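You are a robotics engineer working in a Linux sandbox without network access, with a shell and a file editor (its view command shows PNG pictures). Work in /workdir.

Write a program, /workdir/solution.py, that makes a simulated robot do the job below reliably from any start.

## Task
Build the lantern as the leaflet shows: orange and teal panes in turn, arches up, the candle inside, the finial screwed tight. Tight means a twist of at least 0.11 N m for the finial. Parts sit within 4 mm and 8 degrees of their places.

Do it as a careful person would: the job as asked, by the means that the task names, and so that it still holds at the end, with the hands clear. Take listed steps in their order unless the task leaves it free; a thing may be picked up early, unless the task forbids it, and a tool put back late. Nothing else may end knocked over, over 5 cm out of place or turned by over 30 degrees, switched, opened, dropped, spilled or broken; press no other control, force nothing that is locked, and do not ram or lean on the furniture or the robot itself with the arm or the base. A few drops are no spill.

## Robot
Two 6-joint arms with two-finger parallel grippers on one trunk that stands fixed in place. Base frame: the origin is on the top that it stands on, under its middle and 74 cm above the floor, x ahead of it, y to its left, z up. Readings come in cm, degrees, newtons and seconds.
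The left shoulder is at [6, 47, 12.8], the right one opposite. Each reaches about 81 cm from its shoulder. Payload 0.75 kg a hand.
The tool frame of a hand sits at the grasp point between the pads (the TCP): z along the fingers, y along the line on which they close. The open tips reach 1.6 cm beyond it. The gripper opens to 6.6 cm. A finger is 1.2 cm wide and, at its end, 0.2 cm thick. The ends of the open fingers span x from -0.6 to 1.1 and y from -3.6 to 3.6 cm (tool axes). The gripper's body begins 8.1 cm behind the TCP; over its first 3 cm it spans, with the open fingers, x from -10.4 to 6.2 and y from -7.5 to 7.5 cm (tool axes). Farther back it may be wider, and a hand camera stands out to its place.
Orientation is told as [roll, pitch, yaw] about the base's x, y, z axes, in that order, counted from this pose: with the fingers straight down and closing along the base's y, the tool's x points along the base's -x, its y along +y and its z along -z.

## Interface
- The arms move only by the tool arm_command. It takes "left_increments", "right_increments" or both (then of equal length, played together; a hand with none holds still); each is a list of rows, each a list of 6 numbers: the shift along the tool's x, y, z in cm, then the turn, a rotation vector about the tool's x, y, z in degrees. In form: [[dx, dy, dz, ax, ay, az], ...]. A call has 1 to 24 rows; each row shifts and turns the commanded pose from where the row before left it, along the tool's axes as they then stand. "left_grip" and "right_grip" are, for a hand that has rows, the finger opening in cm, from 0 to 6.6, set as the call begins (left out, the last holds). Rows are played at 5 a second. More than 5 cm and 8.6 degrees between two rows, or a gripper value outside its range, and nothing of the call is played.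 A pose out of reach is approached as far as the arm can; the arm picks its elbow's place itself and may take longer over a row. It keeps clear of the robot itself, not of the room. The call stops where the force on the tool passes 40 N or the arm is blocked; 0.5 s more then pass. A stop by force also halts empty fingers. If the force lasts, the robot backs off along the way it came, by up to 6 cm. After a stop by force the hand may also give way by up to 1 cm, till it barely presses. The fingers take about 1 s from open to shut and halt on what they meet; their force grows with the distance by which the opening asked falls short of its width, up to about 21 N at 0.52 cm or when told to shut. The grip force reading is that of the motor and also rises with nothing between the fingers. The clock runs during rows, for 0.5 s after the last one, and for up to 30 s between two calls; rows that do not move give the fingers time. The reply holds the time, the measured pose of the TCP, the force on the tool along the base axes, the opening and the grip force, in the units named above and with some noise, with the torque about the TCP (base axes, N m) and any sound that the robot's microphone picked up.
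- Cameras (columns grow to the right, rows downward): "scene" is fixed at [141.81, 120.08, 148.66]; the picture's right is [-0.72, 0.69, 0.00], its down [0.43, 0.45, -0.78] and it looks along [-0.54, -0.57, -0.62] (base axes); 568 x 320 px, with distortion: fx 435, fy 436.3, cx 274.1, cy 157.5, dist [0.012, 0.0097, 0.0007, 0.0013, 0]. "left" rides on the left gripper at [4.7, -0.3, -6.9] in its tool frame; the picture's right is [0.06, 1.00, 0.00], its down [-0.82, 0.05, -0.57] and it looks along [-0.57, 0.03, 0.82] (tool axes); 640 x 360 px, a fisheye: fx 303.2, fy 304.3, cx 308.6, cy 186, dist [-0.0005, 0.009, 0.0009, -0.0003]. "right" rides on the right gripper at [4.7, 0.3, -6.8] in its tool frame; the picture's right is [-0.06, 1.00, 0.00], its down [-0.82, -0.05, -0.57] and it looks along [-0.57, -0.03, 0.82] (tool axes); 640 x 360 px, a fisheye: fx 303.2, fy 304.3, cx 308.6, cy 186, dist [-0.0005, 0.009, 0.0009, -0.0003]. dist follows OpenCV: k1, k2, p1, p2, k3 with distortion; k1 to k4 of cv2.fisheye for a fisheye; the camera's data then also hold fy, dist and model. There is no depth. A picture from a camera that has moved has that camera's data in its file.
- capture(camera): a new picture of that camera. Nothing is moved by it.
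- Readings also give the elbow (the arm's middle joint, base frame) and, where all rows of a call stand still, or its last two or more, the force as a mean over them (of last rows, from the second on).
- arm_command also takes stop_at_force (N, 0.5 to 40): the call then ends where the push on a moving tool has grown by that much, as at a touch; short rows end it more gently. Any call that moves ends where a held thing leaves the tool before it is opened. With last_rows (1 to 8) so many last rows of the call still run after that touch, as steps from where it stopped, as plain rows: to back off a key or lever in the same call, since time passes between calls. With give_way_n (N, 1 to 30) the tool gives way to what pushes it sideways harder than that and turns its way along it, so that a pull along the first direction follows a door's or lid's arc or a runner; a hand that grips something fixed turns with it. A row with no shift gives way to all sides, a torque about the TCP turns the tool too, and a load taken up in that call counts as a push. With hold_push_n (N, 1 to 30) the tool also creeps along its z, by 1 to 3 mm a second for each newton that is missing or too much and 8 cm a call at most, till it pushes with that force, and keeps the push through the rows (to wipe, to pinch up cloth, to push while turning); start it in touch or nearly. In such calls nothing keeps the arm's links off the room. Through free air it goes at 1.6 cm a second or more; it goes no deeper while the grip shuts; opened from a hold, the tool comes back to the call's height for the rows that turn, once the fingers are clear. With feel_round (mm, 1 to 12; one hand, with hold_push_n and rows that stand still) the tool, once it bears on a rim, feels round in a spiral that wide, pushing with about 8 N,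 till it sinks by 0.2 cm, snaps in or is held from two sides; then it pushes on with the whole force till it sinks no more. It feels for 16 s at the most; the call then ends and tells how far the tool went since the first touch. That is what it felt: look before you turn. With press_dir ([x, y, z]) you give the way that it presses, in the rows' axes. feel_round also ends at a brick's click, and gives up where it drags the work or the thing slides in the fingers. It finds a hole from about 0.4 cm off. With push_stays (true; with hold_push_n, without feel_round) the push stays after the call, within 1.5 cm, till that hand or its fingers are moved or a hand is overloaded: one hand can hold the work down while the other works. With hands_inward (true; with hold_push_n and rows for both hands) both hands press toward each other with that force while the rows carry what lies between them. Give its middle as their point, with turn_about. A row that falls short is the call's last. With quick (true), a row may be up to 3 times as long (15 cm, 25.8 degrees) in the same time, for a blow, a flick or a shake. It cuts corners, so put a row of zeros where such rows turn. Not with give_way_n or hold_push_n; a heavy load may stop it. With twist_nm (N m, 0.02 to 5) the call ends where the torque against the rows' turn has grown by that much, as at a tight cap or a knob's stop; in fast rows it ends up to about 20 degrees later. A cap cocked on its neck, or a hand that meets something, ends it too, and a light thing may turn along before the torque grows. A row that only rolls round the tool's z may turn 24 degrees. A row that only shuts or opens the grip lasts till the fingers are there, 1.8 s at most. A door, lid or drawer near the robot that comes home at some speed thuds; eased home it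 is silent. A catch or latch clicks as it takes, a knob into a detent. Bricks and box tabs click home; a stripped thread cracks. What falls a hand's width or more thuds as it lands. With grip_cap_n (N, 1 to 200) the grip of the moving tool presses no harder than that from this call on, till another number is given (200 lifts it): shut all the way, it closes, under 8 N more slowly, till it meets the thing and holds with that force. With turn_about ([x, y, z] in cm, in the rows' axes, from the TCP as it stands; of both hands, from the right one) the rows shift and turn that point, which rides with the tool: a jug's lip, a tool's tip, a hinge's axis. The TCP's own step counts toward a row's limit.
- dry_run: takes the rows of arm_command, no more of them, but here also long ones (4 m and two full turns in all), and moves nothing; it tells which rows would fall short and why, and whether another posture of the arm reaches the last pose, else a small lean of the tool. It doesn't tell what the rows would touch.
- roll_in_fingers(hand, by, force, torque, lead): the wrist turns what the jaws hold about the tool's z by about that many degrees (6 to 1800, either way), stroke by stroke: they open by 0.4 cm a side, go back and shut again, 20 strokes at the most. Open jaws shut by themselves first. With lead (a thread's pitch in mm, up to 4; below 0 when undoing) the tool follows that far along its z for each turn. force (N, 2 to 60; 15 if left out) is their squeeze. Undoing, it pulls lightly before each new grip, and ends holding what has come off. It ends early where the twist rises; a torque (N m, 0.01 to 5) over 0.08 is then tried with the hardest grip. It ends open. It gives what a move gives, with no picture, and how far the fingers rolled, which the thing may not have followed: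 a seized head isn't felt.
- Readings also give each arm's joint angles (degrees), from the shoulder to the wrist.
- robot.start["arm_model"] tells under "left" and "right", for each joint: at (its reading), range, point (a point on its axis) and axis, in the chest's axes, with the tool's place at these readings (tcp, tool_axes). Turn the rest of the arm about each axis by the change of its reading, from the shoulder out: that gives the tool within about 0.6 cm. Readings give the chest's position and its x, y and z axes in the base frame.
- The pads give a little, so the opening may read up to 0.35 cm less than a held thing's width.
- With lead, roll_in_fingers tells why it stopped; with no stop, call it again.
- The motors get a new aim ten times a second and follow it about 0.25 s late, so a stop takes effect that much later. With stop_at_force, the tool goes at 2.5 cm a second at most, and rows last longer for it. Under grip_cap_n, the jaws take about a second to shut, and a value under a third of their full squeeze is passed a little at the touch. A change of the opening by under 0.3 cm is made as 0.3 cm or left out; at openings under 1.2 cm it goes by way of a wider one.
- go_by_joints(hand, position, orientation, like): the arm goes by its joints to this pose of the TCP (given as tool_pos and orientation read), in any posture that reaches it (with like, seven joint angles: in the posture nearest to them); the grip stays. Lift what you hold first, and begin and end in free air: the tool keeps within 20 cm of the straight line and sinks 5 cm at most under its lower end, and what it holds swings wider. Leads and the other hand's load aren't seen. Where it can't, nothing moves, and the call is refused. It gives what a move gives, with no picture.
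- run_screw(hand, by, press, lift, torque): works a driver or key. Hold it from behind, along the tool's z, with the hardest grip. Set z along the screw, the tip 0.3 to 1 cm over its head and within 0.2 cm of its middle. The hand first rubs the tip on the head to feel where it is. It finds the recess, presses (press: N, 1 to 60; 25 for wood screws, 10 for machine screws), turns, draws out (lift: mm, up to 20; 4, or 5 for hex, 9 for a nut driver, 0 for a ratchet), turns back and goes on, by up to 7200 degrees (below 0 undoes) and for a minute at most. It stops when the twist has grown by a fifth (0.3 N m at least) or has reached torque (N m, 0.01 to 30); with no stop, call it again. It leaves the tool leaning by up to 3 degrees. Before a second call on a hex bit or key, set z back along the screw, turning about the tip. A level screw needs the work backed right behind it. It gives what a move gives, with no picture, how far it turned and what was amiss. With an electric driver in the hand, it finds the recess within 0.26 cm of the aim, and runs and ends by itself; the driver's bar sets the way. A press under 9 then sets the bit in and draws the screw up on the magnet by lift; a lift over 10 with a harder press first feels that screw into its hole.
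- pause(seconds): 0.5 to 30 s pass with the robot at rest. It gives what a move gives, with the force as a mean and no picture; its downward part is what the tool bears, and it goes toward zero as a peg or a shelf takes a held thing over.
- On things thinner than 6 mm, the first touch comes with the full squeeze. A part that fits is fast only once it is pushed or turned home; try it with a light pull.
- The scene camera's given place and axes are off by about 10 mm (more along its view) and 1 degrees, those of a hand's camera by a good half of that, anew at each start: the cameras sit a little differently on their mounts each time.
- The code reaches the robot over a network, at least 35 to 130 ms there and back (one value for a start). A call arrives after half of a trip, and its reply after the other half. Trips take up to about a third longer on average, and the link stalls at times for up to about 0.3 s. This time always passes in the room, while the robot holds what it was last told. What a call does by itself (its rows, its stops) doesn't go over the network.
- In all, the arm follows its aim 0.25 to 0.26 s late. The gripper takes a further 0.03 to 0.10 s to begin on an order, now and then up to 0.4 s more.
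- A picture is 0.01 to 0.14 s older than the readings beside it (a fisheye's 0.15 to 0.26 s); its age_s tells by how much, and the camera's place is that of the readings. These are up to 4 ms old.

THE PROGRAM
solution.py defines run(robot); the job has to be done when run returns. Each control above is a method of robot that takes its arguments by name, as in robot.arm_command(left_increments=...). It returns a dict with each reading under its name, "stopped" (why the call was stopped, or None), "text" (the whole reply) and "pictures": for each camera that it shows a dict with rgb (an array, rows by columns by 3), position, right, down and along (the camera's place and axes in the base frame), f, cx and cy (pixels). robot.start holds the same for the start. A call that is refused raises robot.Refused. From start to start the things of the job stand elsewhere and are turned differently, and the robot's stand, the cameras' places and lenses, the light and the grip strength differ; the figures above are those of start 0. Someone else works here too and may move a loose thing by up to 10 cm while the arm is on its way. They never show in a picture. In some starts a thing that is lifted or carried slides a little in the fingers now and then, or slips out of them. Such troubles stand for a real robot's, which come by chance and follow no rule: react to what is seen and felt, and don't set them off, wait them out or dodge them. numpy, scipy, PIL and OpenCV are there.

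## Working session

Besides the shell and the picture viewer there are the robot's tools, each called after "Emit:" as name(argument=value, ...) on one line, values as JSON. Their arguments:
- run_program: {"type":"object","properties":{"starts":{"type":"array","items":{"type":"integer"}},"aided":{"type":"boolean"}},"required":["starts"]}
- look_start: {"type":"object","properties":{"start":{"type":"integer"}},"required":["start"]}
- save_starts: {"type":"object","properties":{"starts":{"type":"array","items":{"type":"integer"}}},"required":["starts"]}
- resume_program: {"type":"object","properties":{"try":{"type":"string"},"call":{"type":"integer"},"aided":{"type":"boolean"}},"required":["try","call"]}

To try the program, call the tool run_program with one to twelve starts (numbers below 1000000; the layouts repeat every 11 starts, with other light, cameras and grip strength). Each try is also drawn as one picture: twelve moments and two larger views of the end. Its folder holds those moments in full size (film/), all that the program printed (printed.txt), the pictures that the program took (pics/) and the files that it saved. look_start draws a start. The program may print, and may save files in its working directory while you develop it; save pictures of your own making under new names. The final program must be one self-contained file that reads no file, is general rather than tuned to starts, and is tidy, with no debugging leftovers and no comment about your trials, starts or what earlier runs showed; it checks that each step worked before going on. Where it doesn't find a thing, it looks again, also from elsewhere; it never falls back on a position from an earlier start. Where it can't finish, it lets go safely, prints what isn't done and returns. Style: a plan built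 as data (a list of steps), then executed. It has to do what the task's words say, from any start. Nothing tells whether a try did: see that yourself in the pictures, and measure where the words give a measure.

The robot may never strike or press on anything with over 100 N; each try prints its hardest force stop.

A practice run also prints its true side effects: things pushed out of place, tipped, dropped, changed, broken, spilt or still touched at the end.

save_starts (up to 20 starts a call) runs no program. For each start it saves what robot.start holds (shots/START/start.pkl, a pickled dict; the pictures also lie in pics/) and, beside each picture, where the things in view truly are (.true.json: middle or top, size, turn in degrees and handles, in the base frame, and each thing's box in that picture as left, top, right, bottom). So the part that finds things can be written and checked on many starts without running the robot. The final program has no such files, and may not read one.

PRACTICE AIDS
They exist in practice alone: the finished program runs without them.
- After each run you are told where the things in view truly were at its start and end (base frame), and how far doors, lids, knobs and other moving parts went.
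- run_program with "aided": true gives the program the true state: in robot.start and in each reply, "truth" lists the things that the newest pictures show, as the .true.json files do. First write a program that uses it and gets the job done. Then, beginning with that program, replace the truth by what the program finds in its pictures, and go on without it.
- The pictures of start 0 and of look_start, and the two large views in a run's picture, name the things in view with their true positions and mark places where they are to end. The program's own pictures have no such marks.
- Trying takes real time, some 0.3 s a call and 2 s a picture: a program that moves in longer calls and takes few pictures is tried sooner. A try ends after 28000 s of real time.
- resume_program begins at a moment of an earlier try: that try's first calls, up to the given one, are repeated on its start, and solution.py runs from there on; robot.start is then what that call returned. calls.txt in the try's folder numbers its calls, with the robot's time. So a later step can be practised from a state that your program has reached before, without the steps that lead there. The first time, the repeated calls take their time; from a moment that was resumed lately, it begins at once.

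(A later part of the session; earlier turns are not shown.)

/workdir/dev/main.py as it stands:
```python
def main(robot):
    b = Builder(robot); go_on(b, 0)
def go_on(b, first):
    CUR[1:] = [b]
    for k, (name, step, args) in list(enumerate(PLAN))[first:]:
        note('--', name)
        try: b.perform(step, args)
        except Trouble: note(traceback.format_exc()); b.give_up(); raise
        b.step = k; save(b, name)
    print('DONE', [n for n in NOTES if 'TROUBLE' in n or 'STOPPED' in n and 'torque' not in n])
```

Emit:
run_program(starts=[316,317], aided=true)

```text
start 316: the program ran to its end; ended at 150 s after 277 calls; force stops 0; side effects: none; picture: runs/055_start316/film.png
truly, at the start (base frame, cm): lantern base middle [18.8, -1.1, 1.3], turned 94.0 degrees; lantern post middle [21.2, -29.4, 7.1], turned 154.0 degrees; orange pane middle [29.2, 12.9, 5.9], turned -165.0 degrees; lantern post middle [23.4, -24.9, 7.1], turned 154.0 degrees; orange pane middle [28.3, 16.4, 5.9], turned -165.0 degrees; lantern post middle [25.6, -20.4, 7.1], turned 154.0 degrees; orange pane middle [27.3, 19.8, 5.9], turned -165.0 degrees; lantern post middle [16.7, -27.2, 7.1], turned 154.0 degrees; teal pane middle [26.4, 23.3, 5.9], turned -165.0 degrees; lantern post middle [18.9, -22.7, 7.1], turned 154.0 degrees; teal pane middle [25.5, 26.8, 5.9], turned -165.0 degrees; lantern post middle [21.1, -18.2, 7.1], turned 154.0 degrees; teal pane middle [24.6, 30.3, 5.9], turned -165.0 degrees; battery candle middle [0.9, -17.0, 3.9], turned 58.0 degrees; lantern roof middle [8.7, 24.2, 4.1], turned 74.0 degrees; finial middle [5.9, -34.1, 1.9], turned 110.0 degrees
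truly, at the end (base frame, cm): lantern base middle [18.8, -1.1, 1.3], turned 94.0 degrees; lantern post middle [21.2, -29.4, 7.1], turned 154.0 degrees; orange pane middle [29.2, 12.9, 5.9], turned -165.0 degrees; lantern post middle [23.4, -24.9, 7.1], turned 154.0 degrees; orange pane middle [28.3, 16.4, 5.9], turned -165.0 degrees; lantern post middle [25.6, -20.4, 7.1], turned 154.0 degrees; orange pane middle [27.3, 19.8, 5.9], turned -165.0 degrees; lantern post middle [16.7, -27.2, 7.1], turned 154.0 degrees; teal pane middle [26.4, 23.3, 5.9], turned -165.0 degrees; lantern post middle [18.9, -22.7, 7.1], turned 154.0 degrees; teal pane middle [25.5, 26.8, 5.9], turned -165.0 degrees; lantern post middle [21.1, -18.2, 7.1], turned 154.0 degrees; teal pane middle [24.6, 30.3, 5.9], turned -165.0 degrees; battery candle middle [0.9, -17.0, 3.9], turned 58.0 degrees; lantern roof middle [8.7, 24.2, 4.1], turned 74.0 degrees; finial middle [5.9, -34.1, 1.9], turned 110.0 degrees
r9 a105 n29 NONE | r14 a58 n1 52/-55/12/10 | r14 a-60 n8 80/-65/-24/20 | r10 a-20 n24 NONE | r13 a-113 n33 415/-115/-24/90 | r16 a76 n1 52/-55/12/10 | r15 a124 n8 135/75/204/40 | r12 a-58 n30 NONE | r11 a7 n18 116/-75/-24/30 | r10 a-66 n29 NONE | r14 a108 n38 NONE | r16 a31 n1 52/-55/12/10 | r17 a-41 n1 52/-55/12/10 | r15 a-176 n7 327/90/156/90

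start 317: the program ran to its end; ended at 176 s after 279 calls; force stops 0; side effects: none; picture: runs/055_start317/film.png
truly, at the start (base frame, cm): lantern base middle [15.0, -5.7, 1.3], turned 92.0 degrees; lantern post middle [25.4, -36.9, 7.1], turned -149.0 degrees; orange pane middle [22.1, 10.9, 5.9], turned 161.0 degrees; lantern post middle [22.8, -32.6, 7.1], turned -149.0 degrees; orange pane middle [23.3, 14.3, 5.9], turned 161.0 degrees; lantern post middle [20.3, -28.3, 7.1], turned -149.0 degrees; orange pane middle [24.5, 17.7, 5.9], turned 161.0 degrees; lantern post middle [21.1, -39.5, 7.1], turned -149.0 degrees; teal pane middle [25.6, 21.1, 5.9], turned 161.0 degrees; lantern post middle [18.5, -35.2, 7.1], turned -149.0 degrees; teal pane middle [26.8, 24.5, 5.9], turned 161.0 degrees; lantern post middle [16.0, -30.9, 7.1], turned -149.0 degrees; teal pane middle [28.0, 27.9, 5.9], turned 161.0 degrees; battery candle middle [7.4, -24.5, 3.9], turned 98.0 degrees; lantern roof middle [7.7, 15.3, 4.1], turned 94.0 degrees; finial middle [2.2, -33.6, 1.9], turned 126.0 degrees
truly, at the end (base frame, cm): lantern base middle [15.0, -5.7, 1.3], turned 92.0 degrees; lantern post middle [25.4, -36.9, 7.1], turned -149.0 degrees; orange pane middle [22.1, 10.9, 5.9], turned 161.0 degrees; lantern post middle [22.8, -32.6, 7.1], turned -149.0 degrees; orange pane middle [23.3, 14.3, 5.9], turned 161.0 degrees; lantern post middle [20.3, -28.3, 7.1], turned -149.0 degrees; orange pane middle [24.5, 17.7, 5.9], turned 161.0 degrees; lantern post middle [21.1, -39.5, 7.1], turned -149.0 degrees; teal pane middle [25.6, 21.1, 5.9], turned 161.0 degrees; lantern post middle [18.5, -35.2, 7.1], turned -149.0 degrees; teal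 pane middle [26.8, 24.5, 5.9], turned 161.0 degrees; lantern post middle [16.0, -30.9, 7.1], turned -149.0 degrees; teal pane middle [28.0, 27.9, 5.9], turned 161.0 degrees; battery candle middle [7.4, -24.5, 3.9], turned 98.0 degrees; lantern roof middle [7.7, 15.3, 4.1], turned 94.0 degrees; finial middle [2.2, -33.6, 1.9], turned 126.0 degrees
r10 a81 n27 NONE | r15 a42 n4 61/55/192/20 | r14 a-77 n1 58/-55/-12/10 | r12 a-39 n29 NONE | r13 a-131 n27 NONE | r18 a64 n1 52/-55/-12/10 | r15 a108 n18 327/90/204/90 | r12 a-77 n30 NONE | r11 a-15 n22 NONE | r11 a-88 n26 NONE | r14 a91 n36 NONE | r17 a17 n1 52/-55/-12/10 | r18 a-54 n1 52/-55/12/10 | r17 a171 n7 327/90/192/90
```

```bash
cd /workdir && ls && ls runs | tail -8 && cat dev/build.sh && wc -l src/*
```

```text
dev
pics
runs
shots
solution.py
src
src_v34
src_v36
src_v39
src_v41
src_v43
src_v44
src_v45
src_v46
src_v47
start0
tmp
053_start317
053_start318
054_start313
054_start316
054_start317
054_start318
055_start316
055_start317
#!/bin/bash
cd /workdir; cat src/a_geom.py src/a_dev.py src/[b-y]_*.py dev/log.py dev/main.py $1 > solution.py; python -c "import ast;ast.parse(open('solution.py').read())"
    5 src/_head.txt
    6 src/a_dev.py
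  106 src/a_geom.py
  260 src/b_arm.py
  120 src/c_shape.py
   76 src/d_parts.py
  154 src/e_view.py
   59 src/f_calib.py
  105 src/g_things.py
  123 src/g_tz_find.py
  577 src/h_builder.py
  309 src/i_steps.py
 1900 total
```

```bash
cd /workdir && cat src/i_steps.py
```

```text
# ----------------------------------------------------------------------------
# The steps of the leaflet
# ----------------------------------------------------------------------------

LEAST_SWING = 8                            # the base cannot be turned by less
ROOF_SEAT = 12.6
FINIAL_SEATS = [upright(0, 0, ROOF_SEAT + COLLAR_TOP, yaw) for yaw in range(0, 360, 30)]
STROKE = 150                               # the last joint turns this far either way
TIGHT = 0.17                               # N m over the wrist's own friction
PERCHES = [shift(z=1.0), *(from_vector([0, 0, 0.45, *polar(4.5, way)]) for way in range(0, 360, 45))]


def perched(error):
    """Whether a roof that is so far from its seat has ridden up onto the posts."""
    return error[2, 3] > 0.55 or error[2, 2] < np.cos(np.radians(2.3))


class Builder(Hands):
    def base_goal(self, gain):
        """Where the base should stand for each arm to reach its seats; None if that gains too little."""
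        others = Obstacles([s for thing in self.things[1:] for s in thing.solids(without=thing.parts)])
        rim = outline(hexagon(9, 0.5), 2.0, 0.01)[:, :3]
        panes, posts = (self.arm_for(thing).shoulder * [1, 1, 0] for thing in (self.rack, self.block))
        now, moves, turns = self.base.pose, grid(span(6, 0.5), span(12, 0.5), [0.0]), span(27, 3)
        centres, costs = now[:3, 3] * [1, 1, 0] + moves, []
        towards = np.degrees(np.arctan2(*(panes - centres).T[1::-1]))
        for angle in turns:
            yaw = yaw_of(now) + angle
            aslant = np.radians(30 - np.abs(wrap(yaw - towards, 60)))    # the farthest pane; a slant lets the hand lean
            farthest = np.linalg.norm(panes - centres, axis=1) + 5.6 * (np.cos(aslant) - np.sin(aslant))
            gaps = others.gaps((centres[:, None] + apply(turn(2, yaw), rim)).reshape(-1, 3)).reshape(len(moves), -1).min(1)
            costs.append(2 * np.maximum(farthest - 49.7, 0) ** 2 + 9 * np.maximum(17 - centres[:, 0], 0) ** 2
                         + 2 * np.maximum(np.linalg.norm(posts - centres, axis=1) - 49.7, 0) ** 2
                         + 25 * np.maximum(1.4 - gaps, 0) ** 2 + 0.03 * np.sum(moves ** 2, 1) + 0.4 * np.sqrt(abs(angle)))
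        i, unturned = np.argmin(np.min(costs, axis=1)), len(turns) // 2
        i = i if abs(turns[i]) > LEAST_SWING else unturned
        j, stay = np.argmin(costs[i]), costs[unturned][len(moves) // 2]
        note("  goal", moves[j], turns[i], round(costs[i][j], 1), round(stay, 1))
        return shift(*moves[j]) @ now @ turn(2, turns[i]) if stay > costs[i][j] + gain else None

    def base_handle(self, arm, goal):
        """A grasp on the base, its width, and the move that it makes: the ring slides it, a socket swings it round."""
        now = self.base.pose
        angle = yaw_of(inverse(now) @ goal)
        ring = hand_pose(0, 0, 1.3, 60 * arm.sign - yaw_of(now)), 4.74, inverse(now) @ goal @ turn(2, -angle)
        points, obstacles, ways = hand_points(4.2), Obstacles(self.solids(self.base)), [(100, *ring)]
        for k, yaw in grid(np.arange(6), [-90, 90]) if abs(angle) > LEAST_SWING else ():
            grasp, pivot = turn(2, 60 * k) @ hand_pose(SOCKET_RADIUS, 0, 1.3, yaw), turn(2, 60 * k) @ shift(-4.9)
            move = pivot @ turn(2, angle) @ inverse(pivot)
            cost = sum(awkwardness(arm, T @ grasp, (0, 7), points, obstacles) for T in (now, now @ move))
            ways.append((cost + 3 * np.linalg.norm((now @ move - goal)[:2, 3]), grasp, 2.16, move))
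        return min(ways, key=lambda way: way[0])[1:]

    def over_base(self, arm, grasp, opening):
        """Bring the open hand down over a grasp on the base, by sight; tells whether the base is right under it."""
        self.go(arm, shift(z=7) @ self.base.pose @ grasp, still=1, grip=opening)
        if not self.right_there(self.look(arm), self.base):
            return False
        arm.move(shift(z=3) @ self.base.pose @ grasp, pace=1.5, still=1)
        return self.right_there(self.look(arm), self.base)

    def set_base(self):
        """Slide the base to where both arms reach it."""
        for attempt in range(8):
            goal = self.base_goal(1.5 + attempt)
            if goal is None:
                return
            arm = self.arm_for(self.base)
            grasp, width, move = self.base_handle(arm, goal)
            if not self.over_base(arm, grasp, width + 1.5):
                continue
            if arm.lower(self.base.pose @ grasp, 0.25, 2) and abs(arm.grip(0) - width) < 0.4:
                grasp = inverse(self.base.pose) @ arm.pose
                target = self.base.pose @ move @ grasp
                for _ in range(3):
                    arm.move(target, pace=1.0)
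                    if np.linalg.norm((target - arm.pose)[:2, 3]) < 0.4:
                        break
                self.base.pose = level(arm.pose @ inverse(grasp))
                note("  slid", _, to_vector(inverse(target) @ arm.pose))
            arm.relax()
            arm.grip(width + 1.5)
            arm.move(shift(z=7) @ arm.pose, still=1)
            if not self.sight(self.look(arm), self.base, yaw=12):
                self.seek(self.base)

    def add_candle(self):
        self.set_base()
        self.add(self.candle, None, CANDLE_KIND, "candle", [upright(0, 0, 0.8, yaw) for yaw in range(0, 360, 30)])

    def add_post(self):
        """The next post goes into the free socket farthest from the arm, so that none is in the way later."""
        shoulder = self.arm_for(self.block).shoulder
        socket = max((k for k in range(6) if ("post", k) not in self.base.parts),
                     key=lambda k: np.linalg.norm((self.base.pose @ SOCKETS[k])[:3, 3] - shoulder))
        key = max(self.block.parts, key=lambda k: np.linalg.norm(self.block.pose_of(k)[:3, 3] - shoulder), default=None)
        self.add(self.block, key, POST_KIND, ("post", socket), [SOCKETS[socket] @ turn(2, 120 * k) for k in range(3)])

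    def add_pane(self, colour):
        """Orange panes go into the even slots, teal ones into the odd."""
        slot = next(k for k in range(colour == "teal", 6, 2) if ("pane", k) not in self.base.parts)
        key = min((k for k in self.rack.parts if self.colours[k] == colour),
                  key=lambda k: abs(self.rack.pose_of(k)[1, 3]), default=None)
        self.add(self.rack, key, PANE_KIND, ("pane", slot), [SLOTS[slot], SLOTS[slot] @ turn(2, 180)])

    def add_roof(self):
        """The roof hides the lantern from the hand that holds it, so the empty hand looks first."""
        seats = [upright(0, 0, ROOF_SEAT, 60 * k) for k in range(6)]
        for attempt in range(3):
            arm = self.arm_for(self.roof)
            grasp, seat = self.choose_grasp(arm, self.roof, None, ROOF_KIND, seats)
            self.go(arm, self.base.pose @ seat @ shift(z=ROOF_KIND.depth + HOVER + 0.3) @ grasp, still=1, grip=ROOF_KIND.opening)
            if self.sight(self.look(arm), self.base):
                break
            self.seek(self.base)
        self.add(self.roof, None, ROOF_KIND, "roof", seats)
        self.tallest = ROOF_SEAT + ROOF_KIND.height

    def wound_back(self, arm, height, held):
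        """The pose of the hand over the stud with its last joint at the start of a stroke."""
        poses = [self.base.pose @ FINIAL_SEATS[0] @ upright(0, 0, height, yaw) @ inverse(held) for yaw in range(0, 360, 4)]
        angles = [np.inf if q is None else arm.sign * q[5] for q in map(arm.joints_for, poses)]
        return poses[np.argmin(np.abs(np.array(angles) + STROKE))]

    def set_on_stud(self, arm, seat):
        for count, nudge in enumerate(NUDGES):
            self.line_up(arm, seat, nudge, count == 0)
            self.sink(arm, seat @ shift(*nudge), 0.5)
            self.see_load(arm)
            miss = self.offset(arm, seat)
            note("  on stud", miss)
            if np.hypot(*miss[:2]) < 0.15 and miss[2] < 0.85 and np.hypot(*miss[3:5]) < 3.5:
                return
            arm.move(self.hovering(arm, seat), pace=1.2, still=1)
        raise Trouble("the finial does not go onto its stud")

    def add_finial(self):
        """The finial has to be taken from straight above; where it cannot be, it is first moved aside."""
        if self.best_grasp(self.arm_for(self.finial), self.finial, None, FINIAL_KIND, FINIAL_SEATS, [0])[0] is None:
            self.finial.pose = self.set_aside(self.finial, None, FINIAL_KIND)
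        arm, _ = self.fetch(self.finial, None, FINIAL_KIND, FINIAL_SEATS, [0])
        load, seat = arm.load, inverse(self.base.pose) @ self.wound_back(arm, 0, arm.load.held) @ arm.load.held
        self.set_on_stud(arm, seat)
        arm.load, self.tallest = None, seat[2, 3] + FINIAL_KIND.height + 0.6
        tight = self.screw(arm)
        self.let_go(arm, FINIAL_KIND)
        if not tight:
            raise Dropped(load)
        self.roof.pose, self.roof.parts = self.base.pose_of("roof"), {"finial": (FINIAL, shift(z=COLLAR_TOP))}
        self.base.remove("roof")
        self.park(arm)

    def stroke(self, arm, idle):
        """One clockwise stroke, in small steps while the twist is up. Tells whether the finial got tight.

        The hand bears down lightly, so that it does not lift the roof by the finial.
        """
        arm.play([arm.need(shift(z=-0.45) @ arm.pose)])
        while arm.angle < STROKE - 1:
            free = arm.spin(min(arm.angle + 75, STROKE), 3.5, twist_nm=0.07)
            if free and (len(idle) < 4 or arm.twist < np.median(idle) + 0.065):
                idle.append(arm.twist)
                continue
            note("  rises", np.round(np.median(idle or [0]), 2), arm.q[5].round(1), arm.twist, "S" * bool(arm.reply["stopped"]))
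            twists = [0.0] * 5
            while arm.angle < STROKE + 15 and (len(twists) < 14 or np.mean(twists[-6:]) > 0.045):
                arm.spin(arm.angle + 0.8)
                twists.append(arm.twist - np.median(idle or [0.06]))
                note("   ", arm.q[5].round(1), arm.twist)
                if np.mean(twists[-6:]) > TIGHT or twists[-1] > TIGHT + 0.12:
                    return True
        return False

    def screw(self, arm):
        """Turn the finial stroke by stroke. Tells whether it got tight."""
        idle, held = [], inverse(FINIAL_KIND.grasp(0, 0))
        for stroke in range(16):
            if self.stroke(arm, idle):
                note("  tight", stroke, arm.angle.round())
                return True
            arm.grip(3.8)
            arm.spin(-STROKE)
            arm.settle(self.wound_back(arm, max(0.5 - 0.06 * stroke, 0.15), held), across=0.1, along=0.2, tries=4)
            if abs(arm.grip(0) - FINIAL_KIND.width) > 0.25:
                break
            note("  stroke", stroke, arm.width)
        return False

    def see_roof(self, view, seat):
        """How far a side view shows the roof from its seat, and how much to trust that in each direction."""
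        if self.anchor(view, [], yaw=6).share < 0.5:
            self.seek(self.base)
            raise Trouble("the lantern is not where it was")
        shape, sigma = self.roof.shape(), [0.4, 0.4, 0.3, 1, 1, 6]
        seated = search_pose([view], shape, seat, changes((0.6, 0.15), (0.6, 0.15), (0.3, 0.15), yaw=(24, 2)), sigma, keep=3)
        offsets = changes((0.9, 0.15), (0.9, 0.15), (0.3, 0.3), yaw=(30, 3))
        fit = max(seated, *(search_pose([view], shape, seat @ perch, offsets, sigma, keep=1) for perch in PERCHES),
                  key=lambda f: f.merit() * (1.25 if f is seated else 1))
        note("  roof", round(fit.share, 2), fit.count, to_vector(inverse(seat) @ fit.pose))
        vdebug([view], shape, seat, fit, [])
        if fit.share < 0.35:
            raise Trouble("the roof is not seen on the posts")
        along = np.r_[unit(apply(inverse(seat), view.eye)[:2]), np.zeros(4)]
        return to_vector(inverse(seat) @ fit.pose), np.eye(6) - 0.9 * np.outer(along, along)

    def roof_error(self):
        """Look from both sides at the roof against the rest of the lantern. Gives its pose in the frame of its seat."""
        seat, sightings = self.base.pose @ shift(z=ROOF_SEAT), []
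        for arm in self.arms:
            best = polar(0.94, -55 * arm.sign, 0.34)
            self.face(arm, seat[:3, 3], lambda eye: 2 - np.linalg.norm(unit(eye - seat[:3, 3]) - best))
            sightings.append(self.see_roof(self.look(arm), seat))
        error = from_vector(np.linalg.solve(sum(trust for _, trust in sightings), sum(trust @ miss for miss, trust in sightings)))
        note("  error", to_vector(error), perched(error))
        error = error if perched(error) else level(error)
        self.roof.pose = seat @ error
        return error

    def shift_roof(self, error):
        """Take the roof by its collar and move it on the posts; if it has ridden up, put it on anew."""
        arm = self.arm_for(self.base)
        grasp = ROOF_KIND.grasp(60 * arm.sign - yaw_of(self.roof.pose), 0)
        self.go(arm, arm.raised(self.roof.pose @ grasp, self.tallest + 1.5), still=1, grip=ROOF_KIND.opening)
        fit = search_pose([self.look(arm)], self.roof.shape(), self.roof.pose, changes((1, 0.15), (1, 0.15), yaw=(8, 2)),
                          [0.5, 0.5, 0.3, 0.7, 0.7, 5])
        note("  top", round(fit.share, 2), fit.count, to_vector(inverse(self.roof.pose) @ fit.pose))
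        if fit.share > FOUND:
            gripped = arm.lower(fit.pose @ grasp, 0.07, 4) and abs(arm.grip(0) - ROOF_KIND.width) < 0.2
            seat = fit.pose @ inverse(error)
            if gripped and perched(error):
                arm.load = Load(ROOF_KIND, inverse(arm.pose) @ fit.pose, self.roof, None, fit.pose)
                self.base.pose, self.roof.pose = level(seat), None
                with suppress(Dropped):
                    self.insert(arm, shift(z=ROOF_SEAT))
                self.roof.pose = self.base.pose @ shift(z=ROOF_SEAT)
            elif gripped:
                arm.settle(shift(z=0.1) @ seat @ grasp, across=0.06, along=0.3, tries=4)
                note("  shifted", to_vector(inverse(seat @ grasp) @ arm.pose))
            self.let_go(arm, ROOF_KIND)
        self.park(arm)

    def straighten_roof(self):
        """Tightening may turn, shift or lift the roof on the posts; set it back."""
        for tries_left in (3, 2, 1, 0):
            error, slack = self.roof_error(), not tries_left
            if not perched(error) and np.hypot(*error[:2, 3]) < 0.2 + 0.1 * slack and abs(yaw_of(error)) < 3 + 3 * slack:
                return
            self.shift_roof(error)
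        raise Trouble("the roof does not sit straight")

    def check_finial(self):
        self.roof.parts = {}
        if not self.check(self.arms[0], FINIAL_KIND, FINIAL_SEATS[0]):
            raise Trouble("the finial is not seen on the roof")

    def clear_hands(self):
        for arm in self.arms:
            self.park(arm)

    def empty_hands(self):
        for arm in self.arms:
            if arm.load:
                self.put_back(arm)
            elif arm.reply[arm.side + "_grip_force"] > 10:
                arm.relax()
                arm.grip(min(arm.width + 1.2, 6.6))

    def perform(self, step, arguments):
        """Do a step; if it fails, get its part back onto the table and try again."""
        for tries_left in (3, 2, 1, 0):
            try:
                return step(self, *arguments)
            except Trouble as trouble:
                note("  TROUBLE", trouble)
                if not tries_left or isinstance(trouble, Blocked):
                    raise
                self.empty_hands()
                if isinstance(trouble, Dropped):
                    self.recover(trouble.load)

    def give_up(self):
        """Let go safely, and take the hands away."""
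        for action in (self.empty_hands, self.clear_hands):
            with suppress(Trouble, self.robot.Refused):
                action()


PLAN = [("look round", Builder.survey, ()),
        ("set the base", Builder.set_base, ()),
        ("the candle", Builder.add_candle, ()),
        *[("post %d" % n, Builder.add_post, ()) for n in range(1, 7)],
        *[("%s pane %d" % (colour, n), Builder.add_pane, (colour,)) for colour in ("orange", "teal") for n in (1, 2, 3)],
        ("the roof", Builder.add_roof, ()),
        ("the finial", Builder.add_finial, ()),
        ("straighten the roof", Builder.straighten_roof, ()),
        ("check the finial", Builder.check_finial, ()),
        ("clear the hands", Builder.clear_hands, ())]


def run(robot):
    builder = Builder(robot)
    for done, (_, step, arguments) in enumerate(PLAN):
        try:
            builder.perform(step, arguments)
        except (Trouble, robot.Refused) as trouble:
            builder.give_up()
            print("Stopped: %s. Not done: %s." % (trouble, ", ".join(name for name, _, _ in PLAN[done:])))
            return
    print("The lantern is built.")
```

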